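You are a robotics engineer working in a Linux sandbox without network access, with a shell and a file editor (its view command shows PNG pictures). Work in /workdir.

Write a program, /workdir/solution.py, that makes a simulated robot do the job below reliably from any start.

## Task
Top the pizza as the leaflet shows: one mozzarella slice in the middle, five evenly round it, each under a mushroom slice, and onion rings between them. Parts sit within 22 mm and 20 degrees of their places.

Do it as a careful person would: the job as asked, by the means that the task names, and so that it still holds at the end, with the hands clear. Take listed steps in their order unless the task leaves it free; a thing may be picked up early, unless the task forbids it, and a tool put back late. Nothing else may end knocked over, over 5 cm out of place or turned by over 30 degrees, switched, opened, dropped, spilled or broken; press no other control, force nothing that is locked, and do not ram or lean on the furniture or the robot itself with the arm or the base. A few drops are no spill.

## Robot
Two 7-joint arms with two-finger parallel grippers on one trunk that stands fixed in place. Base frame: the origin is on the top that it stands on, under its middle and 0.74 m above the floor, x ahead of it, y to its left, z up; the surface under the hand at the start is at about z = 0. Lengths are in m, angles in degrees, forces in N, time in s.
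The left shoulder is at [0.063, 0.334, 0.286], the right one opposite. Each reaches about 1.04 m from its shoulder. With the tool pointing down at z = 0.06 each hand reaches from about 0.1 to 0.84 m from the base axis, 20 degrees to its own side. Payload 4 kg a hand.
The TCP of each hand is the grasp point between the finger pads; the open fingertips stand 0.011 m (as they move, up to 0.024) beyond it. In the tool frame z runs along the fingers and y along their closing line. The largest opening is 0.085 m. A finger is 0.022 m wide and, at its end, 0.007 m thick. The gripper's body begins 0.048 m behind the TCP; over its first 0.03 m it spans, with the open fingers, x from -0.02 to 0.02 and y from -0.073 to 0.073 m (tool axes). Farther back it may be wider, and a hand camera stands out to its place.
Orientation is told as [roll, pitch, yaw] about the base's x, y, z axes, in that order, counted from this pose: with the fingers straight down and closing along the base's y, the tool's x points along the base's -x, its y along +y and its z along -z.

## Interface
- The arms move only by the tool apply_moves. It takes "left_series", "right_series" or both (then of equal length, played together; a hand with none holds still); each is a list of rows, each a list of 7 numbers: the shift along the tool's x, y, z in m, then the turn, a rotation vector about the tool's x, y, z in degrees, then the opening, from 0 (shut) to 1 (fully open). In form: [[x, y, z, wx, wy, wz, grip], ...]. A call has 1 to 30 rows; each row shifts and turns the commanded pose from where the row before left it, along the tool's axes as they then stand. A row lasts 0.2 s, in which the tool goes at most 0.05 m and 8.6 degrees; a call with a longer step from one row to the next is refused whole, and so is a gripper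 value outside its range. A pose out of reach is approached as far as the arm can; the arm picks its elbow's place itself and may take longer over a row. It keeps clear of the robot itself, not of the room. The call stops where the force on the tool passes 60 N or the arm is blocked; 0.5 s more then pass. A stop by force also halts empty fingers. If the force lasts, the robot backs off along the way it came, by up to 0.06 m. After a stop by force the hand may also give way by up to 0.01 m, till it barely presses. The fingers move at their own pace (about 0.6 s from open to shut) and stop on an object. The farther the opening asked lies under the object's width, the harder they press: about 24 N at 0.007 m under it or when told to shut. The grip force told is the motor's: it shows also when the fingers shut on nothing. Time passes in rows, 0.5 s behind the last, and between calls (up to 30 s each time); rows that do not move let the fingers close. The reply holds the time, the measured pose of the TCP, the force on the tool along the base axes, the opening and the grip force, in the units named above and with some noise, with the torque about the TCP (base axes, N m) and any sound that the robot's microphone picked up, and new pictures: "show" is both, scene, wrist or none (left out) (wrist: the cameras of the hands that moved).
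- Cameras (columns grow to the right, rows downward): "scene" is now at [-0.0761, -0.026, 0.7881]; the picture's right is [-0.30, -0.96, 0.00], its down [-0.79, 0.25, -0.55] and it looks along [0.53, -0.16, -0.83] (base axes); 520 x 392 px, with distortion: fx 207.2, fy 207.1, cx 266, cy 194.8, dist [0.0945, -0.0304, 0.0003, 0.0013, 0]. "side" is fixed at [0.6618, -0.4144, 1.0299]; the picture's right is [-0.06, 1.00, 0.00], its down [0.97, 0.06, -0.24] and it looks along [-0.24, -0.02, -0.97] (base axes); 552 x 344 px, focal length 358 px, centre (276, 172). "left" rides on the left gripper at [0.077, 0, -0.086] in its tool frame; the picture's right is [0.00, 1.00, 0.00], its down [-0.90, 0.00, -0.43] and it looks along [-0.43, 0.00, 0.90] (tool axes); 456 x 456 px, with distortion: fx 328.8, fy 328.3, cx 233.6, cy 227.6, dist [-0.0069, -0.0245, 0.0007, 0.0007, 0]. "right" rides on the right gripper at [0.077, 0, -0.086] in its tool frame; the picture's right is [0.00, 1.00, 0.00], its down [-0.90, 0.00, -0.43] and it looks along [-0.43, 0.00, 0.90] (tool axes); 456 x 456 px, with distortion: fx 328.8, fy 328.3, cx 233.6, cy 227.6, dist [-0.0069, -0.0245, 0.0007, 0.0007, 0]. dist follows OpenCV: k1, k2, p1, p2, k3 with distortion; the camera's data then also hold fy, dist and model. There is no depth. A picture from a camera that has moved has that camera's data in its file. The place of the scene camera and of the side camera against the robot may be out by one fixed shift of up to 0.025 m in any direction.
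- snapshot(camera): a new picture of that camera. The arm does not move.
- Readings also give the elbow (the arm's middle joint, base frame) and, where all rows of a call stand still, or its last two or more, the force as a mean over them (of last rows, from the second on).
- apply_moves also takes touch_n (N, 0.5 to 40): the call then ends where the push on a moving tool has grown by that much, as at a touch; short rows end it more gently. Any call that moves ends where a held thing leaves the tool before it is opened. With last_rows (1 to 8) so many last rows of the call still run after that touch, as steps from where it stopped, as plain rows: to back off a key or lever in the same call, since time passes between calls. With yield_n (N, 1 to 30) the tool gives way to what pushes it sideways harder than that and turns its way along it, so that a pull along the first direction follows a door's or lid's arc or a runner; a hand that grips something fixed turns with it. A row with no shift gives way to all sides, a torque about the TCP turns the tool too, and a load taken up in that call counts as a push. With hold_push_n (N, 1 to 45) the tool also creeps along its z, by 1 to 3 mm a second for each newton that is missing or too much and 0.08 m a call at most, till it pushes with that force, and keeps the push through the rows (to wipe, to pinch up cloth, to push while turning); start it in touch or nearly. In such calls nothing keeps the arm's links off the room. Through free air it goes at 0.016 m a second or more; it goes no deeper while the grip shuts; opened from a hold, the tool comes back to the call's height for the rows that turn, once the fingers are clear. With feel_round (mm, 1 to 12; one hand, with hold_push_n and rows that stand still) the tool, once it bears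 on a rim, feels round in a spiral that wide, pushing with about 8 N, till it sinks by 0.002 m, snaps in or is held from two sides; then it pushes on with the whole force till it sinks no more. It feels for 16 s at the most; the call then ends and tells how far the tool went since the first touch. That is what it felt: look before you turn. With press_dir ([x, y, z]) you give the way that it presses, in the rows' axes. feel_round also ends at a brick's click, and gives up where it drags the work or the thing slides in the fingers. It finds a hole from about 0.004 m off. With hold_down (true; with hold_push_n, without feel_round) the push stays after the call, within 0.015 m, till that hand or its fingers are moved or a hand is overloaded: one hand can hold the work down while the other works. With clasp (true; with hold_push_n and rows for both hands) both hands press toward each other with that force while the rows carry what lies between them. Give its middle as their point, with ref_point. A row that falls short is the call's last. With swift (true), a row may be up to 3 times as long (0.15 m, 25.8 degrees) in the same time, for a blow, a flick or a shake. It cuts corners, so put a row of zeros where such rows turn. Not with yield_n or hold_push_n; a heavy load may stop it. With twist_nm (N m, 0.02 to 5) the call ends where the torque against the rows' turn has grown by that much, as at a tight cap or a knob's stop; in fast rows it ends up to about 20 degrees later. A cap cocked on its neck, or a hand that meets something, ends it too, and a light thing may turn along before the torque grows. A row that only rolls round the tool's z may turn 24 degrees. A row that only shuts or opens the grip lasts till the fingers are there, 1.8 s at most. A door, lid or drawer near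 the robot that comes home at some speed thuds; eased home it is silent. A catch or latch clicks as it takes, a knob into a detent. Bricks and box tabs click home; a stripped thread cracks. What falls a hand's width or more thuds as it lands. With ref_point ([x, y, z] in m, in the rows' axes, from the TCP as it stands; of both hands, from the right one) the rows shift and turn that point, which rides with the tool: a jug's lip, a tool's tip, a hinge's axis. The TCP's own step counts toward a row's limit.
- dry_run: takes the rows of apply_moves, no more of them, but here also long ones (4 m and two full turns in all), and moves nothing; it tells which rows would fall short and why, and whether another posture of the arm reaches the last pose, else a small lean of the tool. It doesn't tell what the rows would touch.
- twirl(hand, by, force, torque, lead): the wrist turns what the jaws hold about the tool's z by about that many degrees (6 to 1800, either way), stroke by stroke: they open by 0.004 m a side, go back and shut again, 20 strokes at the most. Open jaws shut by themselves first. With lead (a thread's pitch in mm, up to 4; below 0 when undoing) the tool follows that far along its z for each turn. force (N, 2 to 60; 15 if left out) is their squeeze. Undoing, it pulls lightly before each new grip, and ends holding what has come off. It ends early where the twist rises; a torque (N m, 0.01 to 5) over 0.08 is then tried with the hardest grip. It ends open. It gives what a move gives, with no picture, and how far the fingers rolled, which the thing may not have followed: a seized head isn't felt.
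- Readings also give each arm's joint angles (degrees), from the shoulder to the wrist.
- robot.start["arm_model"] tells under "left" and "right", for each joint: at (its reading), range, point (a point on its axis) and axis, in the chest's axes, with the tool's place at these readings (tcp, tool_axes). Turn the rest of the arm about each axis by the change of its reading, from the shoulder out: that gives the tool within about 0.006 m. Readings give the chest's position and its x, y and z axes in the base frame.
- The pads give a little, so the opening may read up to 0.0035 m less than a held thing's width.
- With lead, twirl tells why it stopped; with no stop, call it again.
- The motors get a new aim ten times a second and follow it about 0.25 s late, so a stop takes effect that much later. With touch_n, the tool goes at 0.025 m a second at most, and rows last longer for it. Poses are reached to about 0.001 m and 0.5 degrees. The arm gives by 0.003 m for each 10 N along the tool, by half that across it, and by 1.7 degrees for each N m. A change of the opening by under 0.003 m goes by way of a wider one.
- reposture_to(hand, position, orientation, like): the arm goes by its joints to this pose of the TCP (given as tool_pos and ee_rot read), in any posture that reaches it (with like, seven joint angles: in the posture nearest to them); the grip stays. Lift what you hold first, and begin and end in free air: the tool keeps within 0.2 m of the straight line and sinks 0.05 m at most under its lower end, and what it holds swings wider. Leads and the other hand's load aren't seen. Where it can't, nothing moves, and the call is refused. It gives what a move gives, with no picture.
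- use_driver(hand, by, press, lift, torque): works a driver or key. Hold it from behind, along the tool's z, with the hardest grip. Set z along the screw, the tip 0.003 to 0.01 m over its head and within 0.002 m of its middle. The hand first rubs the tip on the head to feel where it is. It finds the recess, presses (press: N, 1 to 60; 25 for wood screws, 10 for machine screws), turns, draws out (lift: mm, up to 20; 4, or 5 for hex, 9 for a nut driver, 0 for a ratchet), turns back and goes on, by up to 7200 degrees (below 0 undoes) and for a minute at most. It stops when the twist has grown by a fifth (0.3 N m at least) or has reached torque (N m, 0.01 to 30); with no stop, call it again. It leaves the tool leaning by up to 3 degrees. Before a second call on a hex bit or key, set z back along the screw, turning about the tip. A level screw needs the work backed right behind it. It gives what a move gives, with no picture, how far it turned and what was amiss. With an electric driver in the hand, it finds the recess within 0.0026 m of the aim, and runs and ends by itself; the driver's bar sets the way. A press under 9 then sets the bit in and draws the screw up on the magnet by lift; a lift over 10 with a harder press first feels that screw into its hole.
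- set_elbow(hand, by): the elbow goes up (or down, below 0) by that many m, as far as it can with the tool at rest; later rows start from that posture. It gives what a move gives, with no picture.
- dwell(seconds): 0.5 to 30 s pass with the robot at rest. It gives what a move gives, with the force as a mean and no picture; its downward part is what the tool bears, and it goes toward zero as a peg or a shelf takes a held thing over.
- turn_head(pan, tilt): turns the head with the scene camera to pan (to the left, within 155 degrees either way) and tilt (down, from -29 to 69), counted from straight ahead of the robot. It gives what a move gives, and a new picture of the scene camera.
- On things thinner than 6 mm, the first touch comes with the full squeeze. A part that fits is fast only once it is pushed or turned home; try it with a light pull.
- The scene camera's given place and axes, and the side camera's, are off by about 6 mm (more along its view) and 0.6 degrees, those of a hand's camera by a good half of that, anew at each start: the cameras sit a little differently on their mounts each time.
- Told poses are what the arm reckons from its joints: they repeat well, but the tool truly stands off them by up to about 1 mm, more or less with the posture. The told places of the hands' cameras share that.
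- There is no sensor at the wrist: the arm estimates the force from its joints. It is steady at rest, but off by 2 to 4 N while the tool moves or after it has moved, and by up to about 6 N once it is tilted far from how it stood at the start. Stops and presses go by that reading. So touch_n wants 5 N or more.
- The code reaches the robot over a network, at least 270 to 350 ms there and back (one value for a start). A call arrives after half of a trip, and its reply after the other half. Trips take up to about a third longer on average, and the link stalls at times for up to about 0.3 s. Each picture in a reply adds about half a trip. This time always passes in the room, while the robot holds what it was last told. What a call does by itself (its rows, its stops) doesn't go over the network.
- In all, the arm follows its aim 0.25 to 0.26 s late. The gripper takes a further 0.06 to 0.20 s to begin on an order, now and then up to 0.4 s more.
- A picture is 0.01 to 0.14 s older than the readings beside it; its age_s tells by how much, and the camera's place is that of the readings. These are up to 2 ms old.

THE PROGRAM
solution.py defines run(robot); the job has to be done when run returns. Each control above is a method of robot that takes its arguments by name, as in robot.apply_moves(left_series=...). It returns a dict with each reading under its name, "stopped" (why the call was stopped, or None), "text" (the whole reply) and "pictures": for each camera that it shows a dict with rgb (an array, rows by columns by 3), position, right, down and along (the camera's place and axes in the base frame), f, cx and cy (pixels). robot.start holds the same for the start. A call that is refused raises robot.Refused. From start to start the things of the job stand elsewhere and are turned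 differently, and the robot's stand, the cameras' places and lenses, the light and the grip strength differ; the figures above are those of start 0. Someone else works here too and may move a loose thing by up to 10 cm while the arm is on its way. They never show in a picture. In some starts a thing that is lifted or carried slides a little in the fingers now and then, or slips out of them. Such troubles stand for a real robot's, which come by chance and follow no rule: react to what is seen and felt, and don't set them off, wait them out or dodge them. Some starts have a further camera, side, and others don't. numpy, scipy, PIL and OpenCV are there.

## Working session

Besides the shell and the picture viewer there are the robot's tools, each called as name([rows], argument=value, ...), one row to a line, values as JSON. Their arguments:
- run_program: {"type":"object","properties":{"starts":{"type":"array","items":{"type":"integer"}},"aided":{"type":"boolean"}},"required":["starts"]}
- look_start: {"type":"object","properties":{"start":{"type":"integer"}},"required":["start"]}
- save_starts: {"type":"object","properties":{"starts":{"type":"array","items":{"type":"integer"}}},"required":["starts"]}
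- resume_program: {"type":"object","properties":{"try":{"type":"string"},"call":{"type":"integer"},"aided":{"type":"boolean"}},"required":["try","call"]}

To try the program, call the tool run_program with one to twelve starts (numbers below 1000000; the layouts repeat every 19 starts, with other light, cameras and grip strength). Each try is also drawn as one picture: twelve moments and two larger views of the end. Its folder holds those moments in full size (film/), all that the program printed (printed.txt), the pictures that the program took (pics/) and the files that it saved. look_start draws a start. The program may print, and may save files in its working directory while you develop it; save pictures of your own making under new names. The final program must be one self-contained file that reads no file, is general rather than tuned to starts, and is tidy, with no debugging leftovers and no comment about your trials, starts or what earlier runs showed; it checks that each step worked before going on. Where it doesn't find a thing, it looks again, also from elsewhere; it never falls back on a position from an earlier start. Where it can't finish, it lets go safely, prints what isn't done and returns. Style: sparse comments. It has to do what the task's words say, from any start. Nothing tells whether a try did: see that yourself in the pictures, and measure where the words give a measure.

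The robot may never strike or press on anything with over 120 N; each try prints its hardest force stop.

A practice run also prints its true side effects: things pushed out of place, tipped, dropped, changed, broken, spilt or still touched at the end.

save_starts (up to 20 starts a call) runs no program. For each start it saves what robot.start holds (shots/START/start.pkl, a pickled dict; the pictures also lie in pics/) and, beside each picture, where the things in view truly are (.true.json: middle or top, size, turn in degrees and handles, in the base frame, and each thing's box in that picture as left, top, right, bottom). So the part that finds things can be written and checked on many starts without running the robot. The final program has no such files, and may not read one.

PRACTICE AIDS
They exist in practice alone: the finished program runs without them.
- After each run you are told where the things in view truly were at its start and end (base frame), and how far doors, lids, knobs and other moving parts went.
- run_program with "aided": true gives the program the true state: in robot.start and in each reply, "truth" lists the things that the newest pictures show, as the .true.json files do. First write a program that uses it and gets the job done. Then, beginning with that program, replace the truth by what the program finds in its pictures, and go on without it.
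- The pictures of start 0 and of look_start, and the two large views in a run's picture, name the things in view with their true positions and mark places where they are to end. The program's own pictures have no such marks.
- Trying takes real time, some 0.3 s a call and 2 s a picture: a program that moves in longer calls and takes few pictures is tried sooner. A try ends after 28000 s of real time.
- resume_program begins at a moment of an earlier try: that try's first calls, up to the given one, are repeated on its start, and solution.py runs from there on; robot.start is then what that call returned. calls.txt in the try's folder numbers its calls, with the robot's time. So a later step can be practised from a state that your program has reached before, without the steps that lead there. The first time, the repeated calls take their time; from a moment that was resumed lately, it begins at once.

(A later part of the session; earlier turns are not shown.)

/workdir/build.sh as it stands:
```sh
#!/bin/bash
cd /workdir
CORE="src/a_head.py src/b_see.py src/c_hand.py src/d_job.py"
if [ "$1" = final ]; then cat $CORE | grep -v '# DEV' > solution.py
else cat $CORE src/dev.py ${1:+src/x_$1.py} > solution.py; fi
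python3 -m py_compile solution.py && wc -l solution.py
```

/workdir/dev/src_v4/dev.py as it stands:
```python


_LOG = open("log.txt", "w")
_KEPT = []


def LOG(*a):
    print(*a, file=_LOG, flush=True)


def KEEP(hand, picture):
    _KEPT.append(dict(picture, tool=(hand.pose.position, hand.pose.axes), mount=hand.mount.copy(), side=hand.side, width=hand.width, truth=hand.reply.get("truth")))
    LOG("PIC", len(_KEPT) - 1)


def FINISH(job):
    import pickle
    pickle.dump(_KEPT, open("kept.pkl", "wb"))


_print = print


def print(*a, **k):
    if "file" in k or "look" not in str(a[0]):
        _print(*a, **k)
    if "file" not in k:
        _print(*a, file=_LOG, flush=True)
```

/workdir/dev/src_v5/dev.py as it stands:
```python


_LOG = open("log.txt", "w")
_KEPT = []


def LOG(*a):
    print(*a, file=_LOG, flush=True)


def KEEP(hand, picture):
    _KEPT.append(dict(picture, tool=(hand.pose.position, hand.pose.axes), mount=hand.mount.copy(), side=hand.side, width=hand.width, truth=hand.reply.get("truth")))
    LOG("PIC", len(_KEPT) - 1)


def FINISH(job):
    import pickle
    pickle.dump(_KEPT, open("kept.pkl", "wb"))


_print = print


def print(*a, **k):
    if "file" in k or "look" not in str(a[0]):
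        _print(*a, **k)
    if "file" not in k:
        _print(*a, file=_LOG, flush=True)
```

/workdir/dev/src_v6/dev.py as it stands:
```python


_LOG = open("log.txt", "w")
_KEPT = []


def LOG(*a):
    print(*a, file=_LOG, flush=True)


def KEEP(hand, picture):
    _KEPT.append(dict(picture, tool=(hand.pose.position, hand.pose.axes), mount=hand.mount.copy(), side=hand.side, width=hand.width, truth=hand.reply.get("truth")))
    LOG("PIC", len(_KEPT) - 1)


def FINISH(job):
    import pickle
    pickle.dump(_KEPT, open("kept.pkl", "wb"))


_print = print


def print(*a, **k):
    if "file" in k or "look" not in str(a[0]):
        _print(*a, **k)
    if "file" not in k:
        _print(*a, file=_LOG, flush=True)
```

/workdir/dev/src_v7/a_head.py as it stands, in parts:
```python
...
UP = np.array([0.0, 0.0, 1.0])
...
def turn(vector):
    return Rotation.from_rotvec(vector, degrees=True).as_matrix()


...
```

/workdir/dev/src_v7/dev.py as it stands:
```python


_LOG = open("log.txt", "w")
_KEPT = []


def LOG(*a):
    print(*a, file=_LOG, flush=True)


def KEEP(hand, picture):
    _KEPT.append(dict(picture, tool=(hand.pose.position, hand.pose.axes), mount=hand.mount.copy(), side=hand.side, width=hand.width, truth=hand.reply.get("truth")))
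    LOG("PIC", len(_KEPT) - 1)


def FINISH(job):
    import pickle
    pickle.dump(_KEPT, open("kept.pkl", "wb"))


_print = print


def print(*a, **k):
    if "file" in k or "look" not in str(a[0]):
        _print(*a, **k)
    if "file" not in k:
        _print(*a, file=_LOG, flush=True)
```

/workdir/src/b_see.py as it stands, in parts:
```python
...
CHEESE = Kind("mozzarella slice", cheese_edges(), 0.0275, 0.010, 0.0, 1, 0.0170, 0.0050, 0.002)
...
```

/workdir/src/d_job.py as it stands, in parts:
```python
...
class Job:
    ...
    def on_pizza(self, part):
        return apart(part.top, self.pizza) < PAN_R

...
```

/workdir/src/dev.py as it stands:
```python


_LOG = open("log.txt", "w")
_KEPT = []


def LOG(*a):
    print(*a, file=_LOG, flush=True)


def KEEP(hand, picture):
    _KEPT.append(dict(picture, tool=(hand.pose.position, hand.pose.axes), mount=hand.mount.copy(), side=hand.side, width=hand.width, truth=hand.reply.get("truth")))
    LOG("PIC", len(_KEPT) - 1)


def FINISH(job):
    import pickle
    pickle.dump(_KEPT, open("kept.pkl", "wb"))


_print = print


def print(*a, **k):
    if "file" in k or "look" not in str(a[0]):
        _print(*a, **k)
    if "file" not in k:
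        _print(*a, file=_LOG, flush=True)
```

run_program(starts=[124,106,123,119], aided=true)

```text
start 124: the program ran to its end; ended at 481 s after 204 calls; force stops 0; side effects: none; picture: runs/042_start124/film.png
truly, at the start (base frame, m): pizza base middle [0.4, -0.176, 0.008], turned -45.0 degrees; mozzarella slice middle [0.127, -0.01, 0.017], turned 156.0 degrees; mozzarella slice middle [0.191, -0.071, 0.017], turned -137.0 degrees; mozzarella slice middle [0.19, 0.055, 0.017], turned -70.0 degrees; mozzarella slice middle [0.253, -0.006, 0.017], turned -3.0 degrees; mozzarella slice middle [0.252, 0.12, 0.017], turned 64.0 degrees; mozzarella slice middle [0.315, 0.059, 0.017], turned 131.0 degrees; mushroom slice middle [0.502, -0.415, 0.017], turned 157.0 degrees; mushroom slice middle [0.551, -0.462, 0.017], turned -136.0 degrees; mushroom slice middle [0.6, -0.509, 0.017], turned -69.0 degrees; mushroom slice middle [0.551, -0.363, 0.017], turned -2.0 degrees; mushroom slice middle [0.601, -0.41, 0.017], turned 65.0 degrees; onion ring middle [0.601, -0.311, 0.017], turned 157.0 degrees; onion ring middle [0.65, -0.358, 0.017], turned -136.0 degrees; onion ring middle [0.699, -0.404, 0.017], turned -69.0 degrees; onion ring middle [0.65, -0.258, 0.017], turned -2.0 degrees
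truly, at the end (base frame, m): pizza base middle [0.4, -0.176, 0.008], turned -45.0 degrees; mozzarella slice middle [0.464, -0.212, 0.015], turned -49.0 degrees; mozzarella slice middle [0.452, -0.124, 0.015], turned -48.0 degrees; mozzarella slice middle [0.398, -0.175, 0.015], turned -52.0 degrees; mozzarella slice middle [0.366, -0.11, 0.015], turned -44.0 degrees; mozzarella slice middle [0.387, -0.251, 0.015], turned -44.0 degrees; mozzarella slice middle [0.326, -0.186, 0.015], turned -42.0 degrees; mushroom slice middle [0.388, -0.249, 0.024], turned 170.0 degrees; mushroom slice middle [0.467, -0.211, 0.024], turned -118.0 degrees; mushroom slice middle [0.453, -0.124, 0.024], turned -45.0 degrees; mushroom slice middle [0.366, -0.108, 0.024], turned 27.0 degrees; mushroom slice middle [0.327, -0.187, 0.024], turned 98.0 degrees; onion ring middle [0.494, -0.162, 0.015], turned -137.0 degrees; onion ring middle [0.332, -0.245, 0.015], turned -154.0 degrees; onion ring middle [0.417, -0.081, 0.015], turned -47.0 degrees; onion ring middle [0.443, -0.261, 0.015], turned 11.0 degrees
The pizza is topped.

start 106: the program ran to its end; ended at 584 s after 267 calls; force stops 0; side effects: none; picture: runs/042_start106/film.png
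truly, at the start (base frame, m): pizza base middle [0.43, -0.23, 0.008], turned -49.0 degrees; mozzarella slice middle [0.157, -0.056, 0.017], turned 159.0 degrees; mozzarella slice middle [0.223, -0.114, 0.017], turned -134.0 degrees; mozzarella slice middle [0.216, 0.012, 0.017], turned -67.0 degrees; mozzarella slice middle [0.282, -0.046, 0.017], turned 0.0 degrees; mozzarella slice middle [0.275, 0.08, 0.017], turned 67.0 degrees; mozzarella slice middle [0.342, 0.022, 0.017], turned 134.0 degrees; mushroom slice middle [0.532, -0.441, 0.017], turned 150.0 degrees; mushroom slice middle [0.575, -0.494, 0.017], turned -143.0 degrees; mushroom slice middle [0.618, -0.546, 0.017], turned -76.0 degrees; mushroom slice middle [0.587, -0.396, 0.017], turned -9.0 degrees; mushroom slice middle [0.631, -0.448, 0.017], turned 58.0 degrees; onion ring middle [0.642, -0.35, 0.017], turned 150.0 degrees; onion ring middle [0.686, -0.402, 0.017], turned -143.0 degrees; onion ring middle [0.729, -0.454, 0.017], turned -76.0 degrees; onion ring middle [0.697, -0.304, 0.017], turned -9.0 degrees
truly, at the end (base frame, m): pizza base middle [0.43, -0.23, 0.008], turned -49.0 degrees; mozzarella slice middle [0.417, -0.304, 0.015], turned -42.0 degrees; mozzarella slice middle [0.396, -0.162, 0.015], turned -48.0 degrees; mozzarella slice middle [0.482, -0.178, 0.015], turned -47.0 degrees; mozzarella slice middle [0.429, -0.228, 0.015], turned -44.0 degrees; mozzarella slice middle [0.355, -0.242, 0.015], turned -48.0 degrees; mozzarella slice middle [0.496, -0.265, 0.015], turned -37.0 degrees; mushroom slice middle [0.418, -0.304, 0.024], turned 170.0 degrees; mushroom slice middle [0.497, -0.265, 0.024], turned -117.0 degrees; mushroom slice middle [0.484, -0.177, 0.024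], turned -45.0 degrees; mushroom slice middle [0.396, -0.163, 0.024], turned 27.0 degrees; mushroom slice middle [0.356, -0.241, 0.024], turned 99.0 degrees; onion ring middle [0.447, -0.135, 0.015], turned 170.0 degrees; onion ring middle [0.345, -0.185, 0.015], turned -97.0 degrees; onion ring middle [0.474, -0.316, 0.015], turned -62.0 degrees; onion ring middle [0.525, -0.216, 0.015], turned -1.0 degrees
The pizza is topped.

start 123: the program ran to its end; ended at 466 s after 193 calls; force stops 0; side effects: none; picture: runs/042_start123/film.png
truly, at the start (base frame, m): pizza base middle [0.382, -0.283, 0.008], turned -45.0 degrees; mozzarella slice middle [0.094, -0.125, 0.017], turned 159.0 degrees; mozzarella slice middle [0.161, -0.182, 0.017], turned -134.0 degrees; mozzarella slice middle [0.152, -0.056, 0.017], turned -67.0 degrees; mozzarella slice middle [0.219, -0.113, 0.017], turned 0.0 degrees; mozzarella slice middle [0.211, 0.012, 0.017], turned 67.0 degrees; mozzarella slice middle [0.278, -0.045, 0.017], turned 134.0 degrees; mushroom slice middle [0.456, -0.509, 0.017], turned 155.0 degrees; mushroom slice middle [0.503, -0.557, 0.017], turned -138.0 degrees; mushroom slice middle [0.551, -0.605, 0.017], turned -71.0 degrees; mushroom slice middle [0.506, -0.459, 0.017], turned -4.0 degrees; mushroom slice middle [0.555, -0.507, 0.017], turned 63.0 degrees; onion ring middle [0.557, -0.407, 0.017], turned 155.0 degrees; onion ring middle [0.605, -0.455, 0.017], turned -138.0 degrees; onion ring middle [0.653, -0.503, 0.017], turned -71.0 degrees; onion ring middle [0.608, -0.356, 0.017], turned -4.0 degrees
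truly, at the end (base frame, m): pizza base middle [0.382, -0.283, 0.008], turned -45.0 degrees; mozzarella slice middle [0.371, -0.357, 0.015], turned -39.0 degrees; mozzarella slice middle [0.347, -0.217, 0.015], turned -43.0 degrees; mozzarella slice middle [0.434, -0.231, 0.015], turned -45.0 degrees; mozzarella slice middle [0.381, -0.282, 0.015], turned -48.0 degrees; mozzarella slice middle [0.308, -0.295, 0.015], turned -42.0 degrees; mozzarella slice middle [0.449, -0.316, 0.015], turned -47.0 degrees; mushroom slice middle [0.37, -0.357, 0.024], turned 171.0 degrees; mushroom slice middle [0.448, -0.316, 0.024], turned -116.0 degrees; mushroom slice middle [0.435, -0.231, 0.024], turned -45.0 degrees; mushroom slice middle [0.347, -0.217, 0.024], turned 27.0 degrees; mushroom slice middle [0.308, -0.295, 0.024], turned 99.0 degrees; onion ring middle [0.396, -0.188, 0.015], turned -178.0 degrees; onion ring middle [0.426, -0.369, 0.015], turned -124.0 degrees; onion ring middle [0.296, -0.241, 0.015], turned -19.0 degrees; onion ring middle [0.477, -0.267, 0.015], turned 21.0 degrees
The pizza is topped.

start 119: the program ran to its end; ended at 481 s after 211 calls; force stops 0; side effects: none; picture: runs/042_start119/film.png
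truly, at the start (base frame, m): pizza base middle [0.443, -0.231, 0.008], turned -46.0 degrees; mozzarella slice middle [0.147, -0.066, 0.017], turned 157.0 degrees; mozzarella slice middle [0.212, -0.125, 0.017], turned -136.0 degrees; mozzarella slice middle [0.208, 0.001, 0.017], turned -69.0 degrees; mozzarella slice middle [0.272, -0.059, 0.017], turned -2.0 degrees; mozzarella slice middle [0.269, 0.067, 0.017], turned 65.0 degrees; mozzarella slice middle [0.333, 0.007, 0.017], turned 132.0 degrees; mushroom slice middle [0.526, -0.438, 0.017], turned 155.0 degrees; mushroom slice middle [0.574, -0.486, 0.017], turned -138.0 degrees; mushroom slice middle [0.622, -0.535, 0.017], turned -71.0 degrees; mushroom slice middle [0.577, -0.388, 0.017], turned -4.0 degrees; mushroom slice middle [0.626, -0.436, 0.017], turned 63.0 degrees; onion ring middle [0.628, -0.337, 0.017], turned 155.0 degrees; onion ring middle [0.676, -0.385, 0.017], turned -138.0 degrees; onion ring middle [0.724, -0.433, 0.017], turned -71.0 degrees; onion ring middle [0.679, -0.286, 0.017], turned -4.0 degrees
truly, at the end (base frame, m): pizza base middle [0.443, -0.231, 0.008], turned -46.0 degrees; mozzarella slice middle [0.508, -0.266, 0.015], turned -41.0 degrees; mozzarella slice middle [0.41, -0.165, 0.015], turned -48.0 degrees; mozzarella slice middle [0.497, -0.179, 0.015], turned -47.0 degrees; mozzarella slice middle [0.436, -0.229, 0.015], turned -49.0 degrees; mozzarella slice middle [0.43, -0.303, 0.015], turned -45.0 degrees; mozzarella slice middle [0.369, -0.241, 0.015], turned -50.0 degrees; mushroom slice middle [0.432, -0.306, 0.024], turned 170.0 degrees; mushroom slice middle [0.507, -0.266, 0.024], turned -118.0 degrees; mushroom slice middle [0.496, -0.18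, 0.024], turned -46.0 degrees; mushroom slice middle [0.409, -0.164, 0.024], turned 27.0 degrees; mushroom slice middle [0.368, -0.243, 0.024], turned 98.0 degrees; onion ring middle [0.373, -0.298, 0.015], turned 133.0 degrees; onion ring middle [0.459, -0.137, 0.015], turned -117.0 degrees; onion ring middle [0.485, -0.319, 0.015], turned -61.0 degrees; onion ring middle [0.536, -0.217, 0.015], turned 6.0 degrees
The pizza is topped.
```

```bash
cd /workdir && ./build.sh final; python3 dev/check.py 042; grep -a "TURN DIFF\|slipped\|not found\|FAILED" runs/042_*/log.txt | cut -c1-170
```

```text
1405 solution.py
042_start106 OK  mozz 6: 5mm yaw 12 tilt 0 | mush 5: 5mm yaw 4 tilt 0 | onio 4: 7mm tilt 0
042_start119 OK  mozz 6: 7mm yaw 5 tilt 0 | mush 5: 2mm yaw 1 tilt 0 | onio 4: 2mm tilt 0
042_start123 OK  mozz 6: 1mm yaw 6 tilt 0 | mush 5: 1mm yaw 1 tilt 0 | onio 4: 2mm tilt 0
042_start124 OK  mozz 6: 3mm yaw 7 tilt 0 | mush 5: 1mm yaw 1 tilt 0 | onio 4: 2mm tilt 0
runs/042_start106/log.txt:FAILED MOVE stopped in row 29 (right hand): the held thing left the tool; the comm 46.3 mm 21.2 deg [0.8, 0.8, -1.4]
runs/042_start106/log.txt:The mozzarella slice slipped out of the fingers; looking for it.
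runs/042_start119/log.txt:FAILED MOVE stopped in row 20 (right hand): the held thing left the tool; the comm 1.4 mm 0.2 deg [1.3, 3.7, 0.4]
runs/042_start119/log.txt:The mozzarella slice slipped out of the fingers; looking for it.
runs/042_start119/log.txt:The mozzarella slice was not found as expected; looking again.
runs/042_start123/log.txt:FAILED MOVE stopped in row 11 (right hand): the force on the tool changed by as mu 2.7 mm 0.3 deg [1.5, 0.6, 2.7]
runs/042_start124/log.txt:The mozzarella slice was not found as expected; looking again.
```

```bash
cd /workdir && grep -a "mozz\|hover\|TURN" runs/042_start124/log.txt | cut -c1-220 | head -16; grep -a -B6 -A6 "not found" runs/042_start119/log.txt | cut -c1-200; grep -a -B5 -A5 "FAILED" runs/042_start123/log.txt | cut -c1-200
```

```text
   mozzarella slice [(251, -5, 22, -5, 0.96), (312, 60, 22, 134, 0.96), (126, -9, 22, 159, 0.96), (189, -70, 22, -136, 0.96), (188, 55, 22, -71, 0.96), (249, 120, 22, 62, 0.95)]
   mozzarella slice [(252, -7, 22, 1, 0.96), (314, 58, 22, 134, 0.96), (127, -11, 22, 160, 0.96), (191, -72, 22, -137, 0.96), (189, 53, 22, -64, 0.96), (250, 118, 22, 64, 0.95)]
   mozzarella slice []
PLAN left mozzarella slice [189.  53.  22.] tilt 0 angle 180 slot 1 0 twist 2 11 lean 0.0 0.0 cost 0.1
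   hover [ 0.7  0.7 -0. ] -5.7 score 0.95
   mozzarella slice [(397, -176, 20, -53, 0.95), (252, -8, 22, -7, 0.95)]
PLAN left mozzarella slice [252.  -8.  22.] tilt 0 angle 150 slot 2 72 twist 24 -20 lean 0.0 0.0 cost 0.5
   hover [ 1.  -0.1 -0. ] 4.1 score -0.14
The mozzarella slice was not found as expected; looking again.
INSPECT mozzarella slice [252.  -8.  22.] [(204, 18, 22, 2, 0.96), (191, -72, 22, 2, 0.96), (314, 57, 21, 6, 0.95)]
PLAN left mozzarella slice [204.  19.  22.] tilt 0 angle 150 slot 2 72 twist 30 -20 lean 0.0 0.0 cost 0.6
   hover [ 0.4  0.6 -0. ] 2.6 score 0.96
   mozzarella slice [(397, -177, 20, -52, 0.95), (364, -112, 20, -40, 0.95)]
PLAN left mozzarella slice [190. -72.  22.] tilt 0 angle 210 slot 2 0 twist -32 34 lean 0.0 0.0 cost 1.8
   hover [ 0.1 -0.3  0. ] -1.0 score 0.95
   mozzarella slice [(451, -125, 20, -50, 0.96), (365, -111, 20, -40, 0.95), (398, -176, 20, -50, 0.95)]
dry run: every row is in reach
PLAN right mozzarella slice [ 213. -125.   22.] tilt 0 angle 315 slot 2 72 twist -51 63 lean 0.0 0.0 cost 1.4
dry run: every row is in reach
right at [ 213. -125.   53.] tw -51 miss [ 0.2  0.2 -0.1] 0.2 q [ 53  25   1 140  -1  15 -49] sw 1 t 166.9 
PIC 20
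   hover [ 0.3 -0.8  0. ] 23.1 score -0.01
The mozzarella slice was not found as expected; looking again.
dry run: every row is in reach
right at [ 221. -114.  189.] tw -51 miss [-1.  -0.3  0. ] 0.6 q [ 55   7   1 124   0  53 -51] sw 1 t 169.6 
PIC 21
dry run: every row is in reach
right at [ 221. -114.  189.] tw 80 miss [0.5 0.3 0.2] 0.3 q [ 40   8 -15 122   2  54  78] sw 4 t 175.1 
PIC 22
right at [ 368. -359.   57.] tw -115 miss [-0.5 -0.1  0.2] 0.2 q [ -8  27   5 133 -25  20 -84] sw 1 t 183.0 
PIC 20
   in hand [ 4.9 -1.7 -0.5] 174.4 score 0.53
   sauce edge 62 of 62
right at [ 368. -360.   33.] tw -115 miss [0.2 0.1 2.7] 0.3 q [-11  31   1 135 -28  14 -82] sw 0 t 186.4 stopped in row 11 (right hand): the force on the tool changed by as much as was asked; the comm
FAILED MOVE stopped in row 11 (right hand): the force on the tool changed by as mu 2.7 mm 0.3 deg [1.5, 0.6, 2.7]
   set 0.0532 5.8
dry run: every row is in reach
right at [ 387. -282.  250.] tw -115 miss [ 0.6 -0.7 -0.2] 0.2 q [  19    8   12  109   -2   64 -112] sw 2 t 190.8 
PIC 21
pizza [ 380.1 -282.4   10. ] share 1.00
```

```bash
cd /workdir && cat > src/x_misread.py <<'E'


_note = Job.note


def _misread(self, *a, **k):
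    out = _note(self, *a, **k)
    for i, part in enumerate(self.parts):
        if part.kind is CHEESE and not self.on_pizza(part) and not hasattr(part, "spoilt"):
            part.axes = part.axes @ turn(UP * (150, -150, 65)[i % 3])
            part.spoilt = True
    return out


Job.note = _misread
E
./build.sh misread
```

```text
1470 solution.py
```

run_program(starts=[133,120], aided=true)

```text
start 133: the program ran to its end; ended at 454 s after 210 calls; force stops 0; side effects: none; picture: runs/043_start133/film.png
truly, at the start (base frame, m): pizza base middle [0.487, -0.336, 0.008], turned -43.0 degrees; mozzarella slice middle [0.207, -0.161, 0.017], turned 154.0 degrees; mozzarella slice middle [0.268, -0.224, 0.017], turned -139.0 degrees; mozzarella slice middle [0.271, -0.098, 0.017], turned -72.0 degrees; mozzarella slice middle [0.333, -0.161, 0.017], turned -5.0 degrees; mozzarella slice middle [0.336, -0.035, 0.017], turned 62.0 degrees; mozzarella slice middle [0.397, -0.098, 0.017], turned 129.0 degrees; mushroom slice middle [0.569, -0.559, 0.017], turned 157.0 degrees; mushroom slice middle [0.618, -0.606, 0.017], turned -136.0 degrees; mushroom slice middle [0.667, -0.653, 0.017], turned -69.0 degrees; mushroom slice middle [0.618, -0.508, 0.017], turned -2.0 degrees; mushroom slice middle [0.668, -0.554, 0.017], turned 65.0 degrees; onion ring middle [0.668, -0.455, 0.017], turned 157.0 degrees; onion ring middle [0.717, -0.501, 0.017], turned -136.0 degrees; onion ring middle [0.767, -0.548, 0.017], turned -69.0 degrees; onion ring middle [0.717, -0.402, 0.017], turned -2.0 degrees
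truly, at the end (base frame, m): pizza base middle [0.487, -0.336, 0.008], turned -43.0 degrees; mozzarella slice middle [0.54, -0.283, 0.015], turned 164.0 degrees; mozzarella slice middle [0.414, -0.348, 0.015], turned 105.0 degrees; mozzarella slice middle [0.488, -0.329, 0.015], turned -32.0 degrees; mozzarella slice middle [0.452, -0.269, 0.015], turned -44.0 degrees; mozzarella slice middle [0.556, -0.369, 0.015], turned -44.0 degrees; mozzarella slice middle [0.477, -0.41, 0.015], turned 166.0 degrees; mushroom slice middle [0.477, -0.41, 0.024], turned 172.0 degrees; mushroom slice middle [0.554, -0.369, 0.024], turned -116.0 degrees; mushroom slice middle [0.54, -0.282, 0.024], turned -44.0 degrees; mushroom slice middle [0.454, -0.27, 0.024], turned 27.0 degrees; mushroom slice middle [0.414, -0.348, 0.024], turned 100.0 degrees; onion ring middle [0.421, -0.404, 0.015], turned 146.0 degrees; onion ring middle [0.402, -0.293, 0.015], turned -86.0 degrees; onion ring middle [0.504, -0.241, 0.015], turned -61.0 degrees; onion ring middle [0.583, -0.32, 0.015], turned -20.0 degrees
The pizza is topped.

start 120: the program ran to its end; ended at 523 s after 227 calls; force stops 0; side effects: none; picture: runs/043_start120/film.png
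truly, at the start (base frame, m): pizza base middle [0.354, 0.031, 0.008], turned -93.0 degrees; mozzarella slice middle [0.258, 0.354, 0.017], turned 108.0 degrees; mozzarella slice middle [0.256, 0.266, 0.017], turned 175.0 degrees; mozzarella slice middle [0.348, 0.352, 0.017], turned -118.0 degrees; mozzarella slice middle [0.346, 0.264, 0.017], turned -51.0 degrees; mozzarella slice middle [0.438, 0.349, 0.017], turned 16.0 degrees; mozzarella slice middle [0.435, 0.261, 0.017], turned 83.0 degrees; mushroom slice middle [0.265, -0.19, 0.017], turned 109.0 degrees; mushroom slice middle [0.263, -0.258, 0.017], turned 176.0 degrees; mushroom slice middle [0.261, -0.326, 0.017], turned -117.0 degrees; mushroom slice middle [0.336, -0.193, 0.017], turned -50.0 degrees; mushroom slice middle [0.335, -0.261, 0.017], turned 17.0 degrees; onion ring middle [0.409, -0.194, 0.017], turned 109.0 degrees; onion ring middle [0.407, -0.262, 0.017], turned 176.0 degrees; onion ring middle [0.405, -0.33, 0.017], turned -117.0 degrees; onion ring middle [0.481, -0.196, 0.017], turned -50.0 degrees
truly, at the end (base frame, m): pizza base middle [0.354, 0.031, 0.008], turned -93.0 degrees; mozzarella slice middle [0.377, 0.103, 0.015], turned 126.0 degrees; mozzarella slice middle [0.429, 0.031, 0.015], turned 55.0 degrees; mozzarella slice middle [0.354, 0.033, 0.015], turned -87.0 degrees; mozzarella slice middle [0.293, -0.012, 0.015], turned -93.0 degrees; mozzarella slice middle [0.378, -0.038, 0.015], turned -97.0 degrees; mozzarella slice middle [0.294, 0.077, 0.015], turned 56.0 degrees; mushroom slice middle [0.293, -0.012, 0.024], turned 125.0 degrees; mushroom slice middle [0.375, -0.041, 0.024], turned -162.0 degrees; mushroom slice middle [0.429, 0.031, 0.024],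 turned -90.0 degrees; mushroom slice middle [0.377, 0.104, 0.024], turned -19.0 degrees; mushroom slice middle [0.294, 0.076, 0.024], turned 53.0 degrees; onion ring middle [0.259, 0.032, 0.015], turned 156.0 degrees; onion ring middle [0.324, 0.123, 0.015], turned -153.0 degrees; onion ring middle [0.324, -0.058, 0.015], turned -108.0 degrees; onion ring middle [0.43, -0.025, 0.015], turned -54.0 degrees
The pizza is topped.
```

```bash
cd /workdir && ./build.sh final; python3 dev/check.py 043; grep -a "TURN DIFF\|slipped\|FAILED\|INSPECT" runs/043_*/log.txt | cut -c1-170
```

```text
1405 solution.py
043_start120 OK  mozz 6: 6mm yaw 149 tilt 0 | mush 5: 5mm yaw 3 tilt 0 | onio 4: 5mm tilt 0
043_start133 OK  mozz 6: 7mm yaw 153 tilt 0 | mush 5: 3mm yaw 2 tilt 0 | onio 4: 5mm tilt 0
runs/043_start120/log.txt:   TURN DIFFERS -62 87 0.94
runs/043_start120/log.txt:   TURN DIFFERS -58 -120 0.94
runs/043_start120/log.txt:   TURN DIFFERS 161 22 0.95
runs/043_start120/log.txt:   TURN DIFFERS 102 -47 0.94
runs/043_start120/log.txt:   TURN DIFFERS -38 103 0.94
runs/043_start120/log.txt:   TURN DIFFERS -120 -179 0.93
runs/043_start133/log.txt:   TURN DIFFERS -9 -84 0.81
runs/043_start133/log.txt:   TURN DIFFERS -79 129 0.95
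runs/043_start133/log.txt:   TURN DIFFERS -74 -138 0.95
runs/043_start133/log.txt:   TURN DIFFERS -92 62 0.95
runs/043_start133/log.txt:   TURN DIFFERS -52 155 0.95
runs/043_start133/log.txt:   TURN DIFFERS -160 -5 0.96
```

```bash
cd /workdir && grep -a "TURN DIFF\|PLAN.*mozz\|   set 0.05" runs/043_start120/log.txt | cut -c1-90; sed -i 's/and not hasattr(part, "spoilt")/and not hasattr(part, "spoilt") and not part.reread/' src/x_misread.py && ./build.sh misread
```

```text
PLAN left mozzarella slice [436. 262.  22.] tilt 0 angle 225 slot 1 0 twist -6 0 lean 0.0 
   TURN DIFFERS -62 87 0.94
PLAN left mozzarella slice [349. 353.  22.] tilt 0 angle 240 slot 1 0 twist -1 15 lean 0.0
   TURN DIFFERS -58 -120 0.94
PLAN left mozzarella slice [349. 352.  22.] tilt 0 angle 270 slot 1 0 twist -33 45 lean 0.
   set 0.0536 9.8
PLAN left mozzarella slice [436. 262.  22.] tilt 0 angle 225 slot 2 144 twist -7 2 lean 0.
   set 0.0532 10.3
PLAN left mozzarella slice [439. 350.  22.] tilt 0 angle 315 slot 2 72 twist -66 81 lean 0
   TURN DIFFERS 161 22 0.95
PLAN left mozzarella slice [438. 350.  22.] tilt 0 angle 195 slot 2 288 twist 35 -26 lean 
   set 0.0536 10.1
PLAN left mozzarella slice [346. 264.  22.] tilt 0 angle 135 slot 2 216 twist 71 -79 lean 
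   TURN DIFFERS 102 -47 0.94
PLAN left mozzarella slice [346. 264.  22.] tilt 0 angle 210 slot 2 216 twist -4 -4 lean 0
   set 0.0536 9.5
PLAN left mozzarella slice [258. 356.  22.] tilt 0 angle 225 slot 2 0 twist 1 -6 lean 8.3 
   TURN DIFFERS -38 103 0.94
PLAN left mozzarella slice [256. 267.  22.] tilt 0 angle 285 slot 2 72 twist 4 50 lean 7.0
   TURN DIFFERS -120 -179 0.93
PLAN right mozzarella slice [256. 267.  22.] tilt 0 angle 270 slot 2 0 twist 49 -45 lean 0
   set 0.0536 9.3
PLAN right mozzarella slice [258. 355.  22.] tilt 0 angle 0 slot 2 72 twist -1 36 lean 1.5
   set 0.0536 10.4
1470 solution.py
```

run_program(starts=[133,120], aided=true)

```text
start 133: the program ran to its end; ended at 472 s after 213 calls; force stops 0; side effects: none; picture: runs/044_start133/film.png
truly, at the start (base frame, m): pizza base middle [0.487, -0.336, 0.008], turned -43.0 degrees; mozzarella slice middle [0.207, -0.161, 0.017], turned 154.0 degrees; mozzarella slice middle [0.268, -0.224, 0.017], turned -139.0 degrees; mozzarella slice middle [0.271, -0.098, 0.017], turned -72.0 degrees; mozzarella slice middle [0.333, -0.161, 0.017], turned -5.0 degrees; mozzarella slice middle [0.336, -0.035, 0.017], turned 62.0 degrees; mozzarella slice middle [0.397, -0.098, 0.017], turned 129.0 degrees; mushroom slice middle [0.569, -0.559, 0.017], turned 157.0 degrees; mushroom slice middle [0.618, -0.606, 0.017], turned -136.0 degrees; mushroom slice middle [0.667, -0.653, 0.017], turned -69.0 degrees; mushroom slice middle [0.618, -0.508, 0.017], turned -2.0 degrees; mushroom slice middle [0.668, -0.554, 0.017], turned 65.0 degrees; onion ring middle [0.668, -0.455, 0.017], turned 157.0 degrees; onion ring middle [0.717, -0.501, 0.017], turned -136.0 degrees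; onion ring middle [0.767, -0.548, 0.017], turned -69.0 degrees; onion ring middle [0.717, -0.402, 0.017], turned -2.0 degrees
truly, at the end (base frame, m): pizza base middle [0.487, -0.336, 0.008], turned -43.0 degrees; mozzarella slice middle [0.414, -0.348, 0.015], turned -46.0 degrees; mozzarella slice middle [0.453, -0.27, 0.015], turned -44.0 degrees; mozzarella slice middle [0.488, -0.329, 0.015], turned -32.0 degrees; mozzarella slice middle [0.555, -0.37, 0.015], turned -32.0 degrees; mozzarella slice middle [0.541, -0.283, 0.015], turned -45.0 degrees; mozzarella slice middle [0.477, -0.411, 0.015], turned -45.0 degrees; mushroom slice middle [0.476, -0.411, 0.024], turned 172.0 degrees; mushroom slice middle [0.554, -0.371, 0.024], turned -117.0 degrees; mushroom slice middle [0.542, -0.282, 0.024], turned -44.0 degrees; mushroom slice middle [0.454, -0.271, 0.024], turned 28.0 degrees; mushroom slice middle [0.415, -0.349, 0.024], turned 100.0 degrees; onion ring middle [0.403, -0.293, 0.015], turned -157.0 degrees; onion ring middle [0.421, -0.405, 0.015], turned -139.0 degrees; onion ring middle [0.504, -0.241, 0.015], turned -59.0 degrees; onion ring middle [0.583, -0.322, 0.015], turned -26.0 degrees
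The pizza is topped.

start 120: the program ran to its end; ended at 544 s after 229 calls; force stops 0; side effects: none; picture: runs/044_start120/film.png
truly, at the start (base frame, m): pizza base middle [0.354, 0.031, 0.008], turned -93.0 degrees; mozzarella slice middle [0.258, 0.354, 0.017], turned 108.0 degrees; mozzarella slice middle [0.256, 0.266, 0.017], turned 175.0 degrees; mozzarella slice middle [0.348, 0.352, 0.017], turned -118.0 degrees; mozzarella slice middle [0.346, 0.264, 0.017], turned -51.0 degrees; mozzarella slice middle [0.438, 0.349, 0.017], turned 16.0 degrees; mozzarella slice middle [0.435, 0.261, 0.017], turned 83.0 degrees; mushroom slice middle [0.265, -0.19, 0.017], turned 109.0 degrees; mushroom slice middle [0.263, -0.258, 0.017], turned 176.0 degrees; mushroom slice middle [0.261, -0.326, 0.017], turned -117.0 degrees; mushroom slice middle [0.336, -0.193, 0.017], turned -50.0 degrees; mushroom slice middle [0.335, -0.261, 0.017], turned 17.0 degrees; onion ring middle [0.409, -0.194, 0.017], turned 109.0 degrees; onion ring middle [0.407, -0.262, 0.017], turned 176.0 degrees; onion ring middle [0.405, -0.33, 0.017], turned -117.0 degrees; onion ring middle [0.481, -0.196, 0.017], turned -50.0 degrees
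truly, at the end (base frame, m): pizza base middle [0.354, 0.031, 0.008], turned -93.0 degrees; mozzarella slice middle [0.428, 0.032, 0.015], turned -95.0 degrees; mozzarella slice middle [0.378, 0.102, 0.015], turned -97.0 degrees; mozzarella slice middle [0.355, 0.032, 0.015], turned -85.0 degrees; mozzarella slice middle [0.294, -0.012, 0.015], turned -95.0 degrees; mozzarella slice middle [0.294, 0.077, 0.015], turned -97.0 degrees; mozzarella slice middle [0.377, -0.041, 0.015], turned -94.0 degrees; mushroom slice middle [0.292, -0.012, 0.024], turned 126.0 degrees; mushroom slice middle [0.376, -0.04, 0.024], turned -162.0 degrees; mushroom slice middle [0.429, 0.031, 0.024], turned -90.0 degrees; mushroom slice middle [0.377, 0.102, 0.024], turned -19.0 degrees; mushroom slice middle [0.293, 0.075, 0.024], turned 54.0 degrees; onion ring middle [0.432, 0.087, 0.015], turned 127.0 degrees; onion ring middle [0.258, 0.031, 0.015], turned 161.0 degrees; onion ring middle [0.43, -0.026, 0.015], turned -77.0 degrees; onion ring middle [0.324, -0.06, 0.015], turned -44.0 degrees
The pizza is topped.
```

```bash
cd /workdir && ./build.sh final; python3 dev/check.py 044; grep -a -c "TURN DIFF" runs/044_*/log.txt; cp solution.py dev/final_v3.py; diff dev/final_v2.py solution.py; grep -n "#" solution.py | grep -v "# -----" | cut -c1-150
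```

```text
1405 solution.py
044_start120 OK  mozz 6: 5mm yaw 8 tilt 0 | mush 5: 4mm yaw 3 tilt 0 | onio 4: 5mm tilt 0
044_start133 OK  mozz 6: 7mm yaw 11 tilt 0 | mush 5: 4mm yaw 2 tilt 0 | onio 4: 5mm tilt 0
runs/044_start120/log.txt:6
runs/044_start133/log.txt:6
116a117
>     reread: bool = False    # its turn was corrected from close by
274c275
<     """Finds how a slice of cheese is turned from the slight waves of its outline."""
---
>     """Finds how a slice of cheese is turned from the slight waves of its outline, where its side does not show."""
280c281,282
<         weight = np.clip(rise / 0.1, 0, 1)[:, None]
---
>         camera = (view.position - part.top) @ part.axes
>         weight = (np.clip(rise / 0.1, 0, 1) * (unit(angles) @ camera < 0.3 * camera[2]))[:, None]
1226c1228,1229
<             seen = sight(hand.view(), part, 0.02)
---
>             view = hand.view()
>             seen = sight(view, part, 0.02)
1228a1232,1236
>             if part.kind is CHEESE and not part.reread:
>                 turned = with_turn(seen, [view])
>                 if turned.score > 0.72 and abs(wrap(turned.yaw - part.yaw)) > 40:
>                     self.parts[self.parts.index(part)] = replace(turned, reread=True)
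>                     return False
1374c1382,1383
<                     self.hunt(plan.part.kind, plan.part.top)
---
>                     if plan.part in self.parts:
>                         self.hunt(plan.part.kind, plan.part.top)
14:# Sizes of the things, in m.
94:    shorter: float    # by how much it is smaller along its y than along its x
95:    turns: int        # templates tried in a search
96:    spare: float      # opening over its width, to come down round it
97:    pinch: float      # opening under its width, to hold it
98:    tip_gap: float    # fingertips above its underside
113:    top: np.ndarray   # middle of the upper face
116:    measured: bool = False  # its height and slant were seen, not assumed
117:    reread: bool = False    # its turn was corrected from close by
394:    foot: np.ndarray  # middle of its lower edge
395:    facing: float     # the way that its reader looks, in degrees
468:    twist: float      # the wrist's winding: 0 with the camera on the side away from the shoulder
688:SURE = 0.68           # least score of a part that counts as seen
689:LOOK_FROM = 0.23      # TCP's distance from what it surveys
690:CLOSE_VIEW = 0.09     # half the side of what a close look covers
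691:STIFF = 3700          # N of squeeze for each m that the fingers stop short
703:    angle: float      # from the far side of the pizza, as the leaflet's reader sees it
721:    angle: float      # of the grip, in the part's own axes
722:    spin: float       # of a ring in its slot
746:        self.sides = []       # from where the hands' cameras have looked
```

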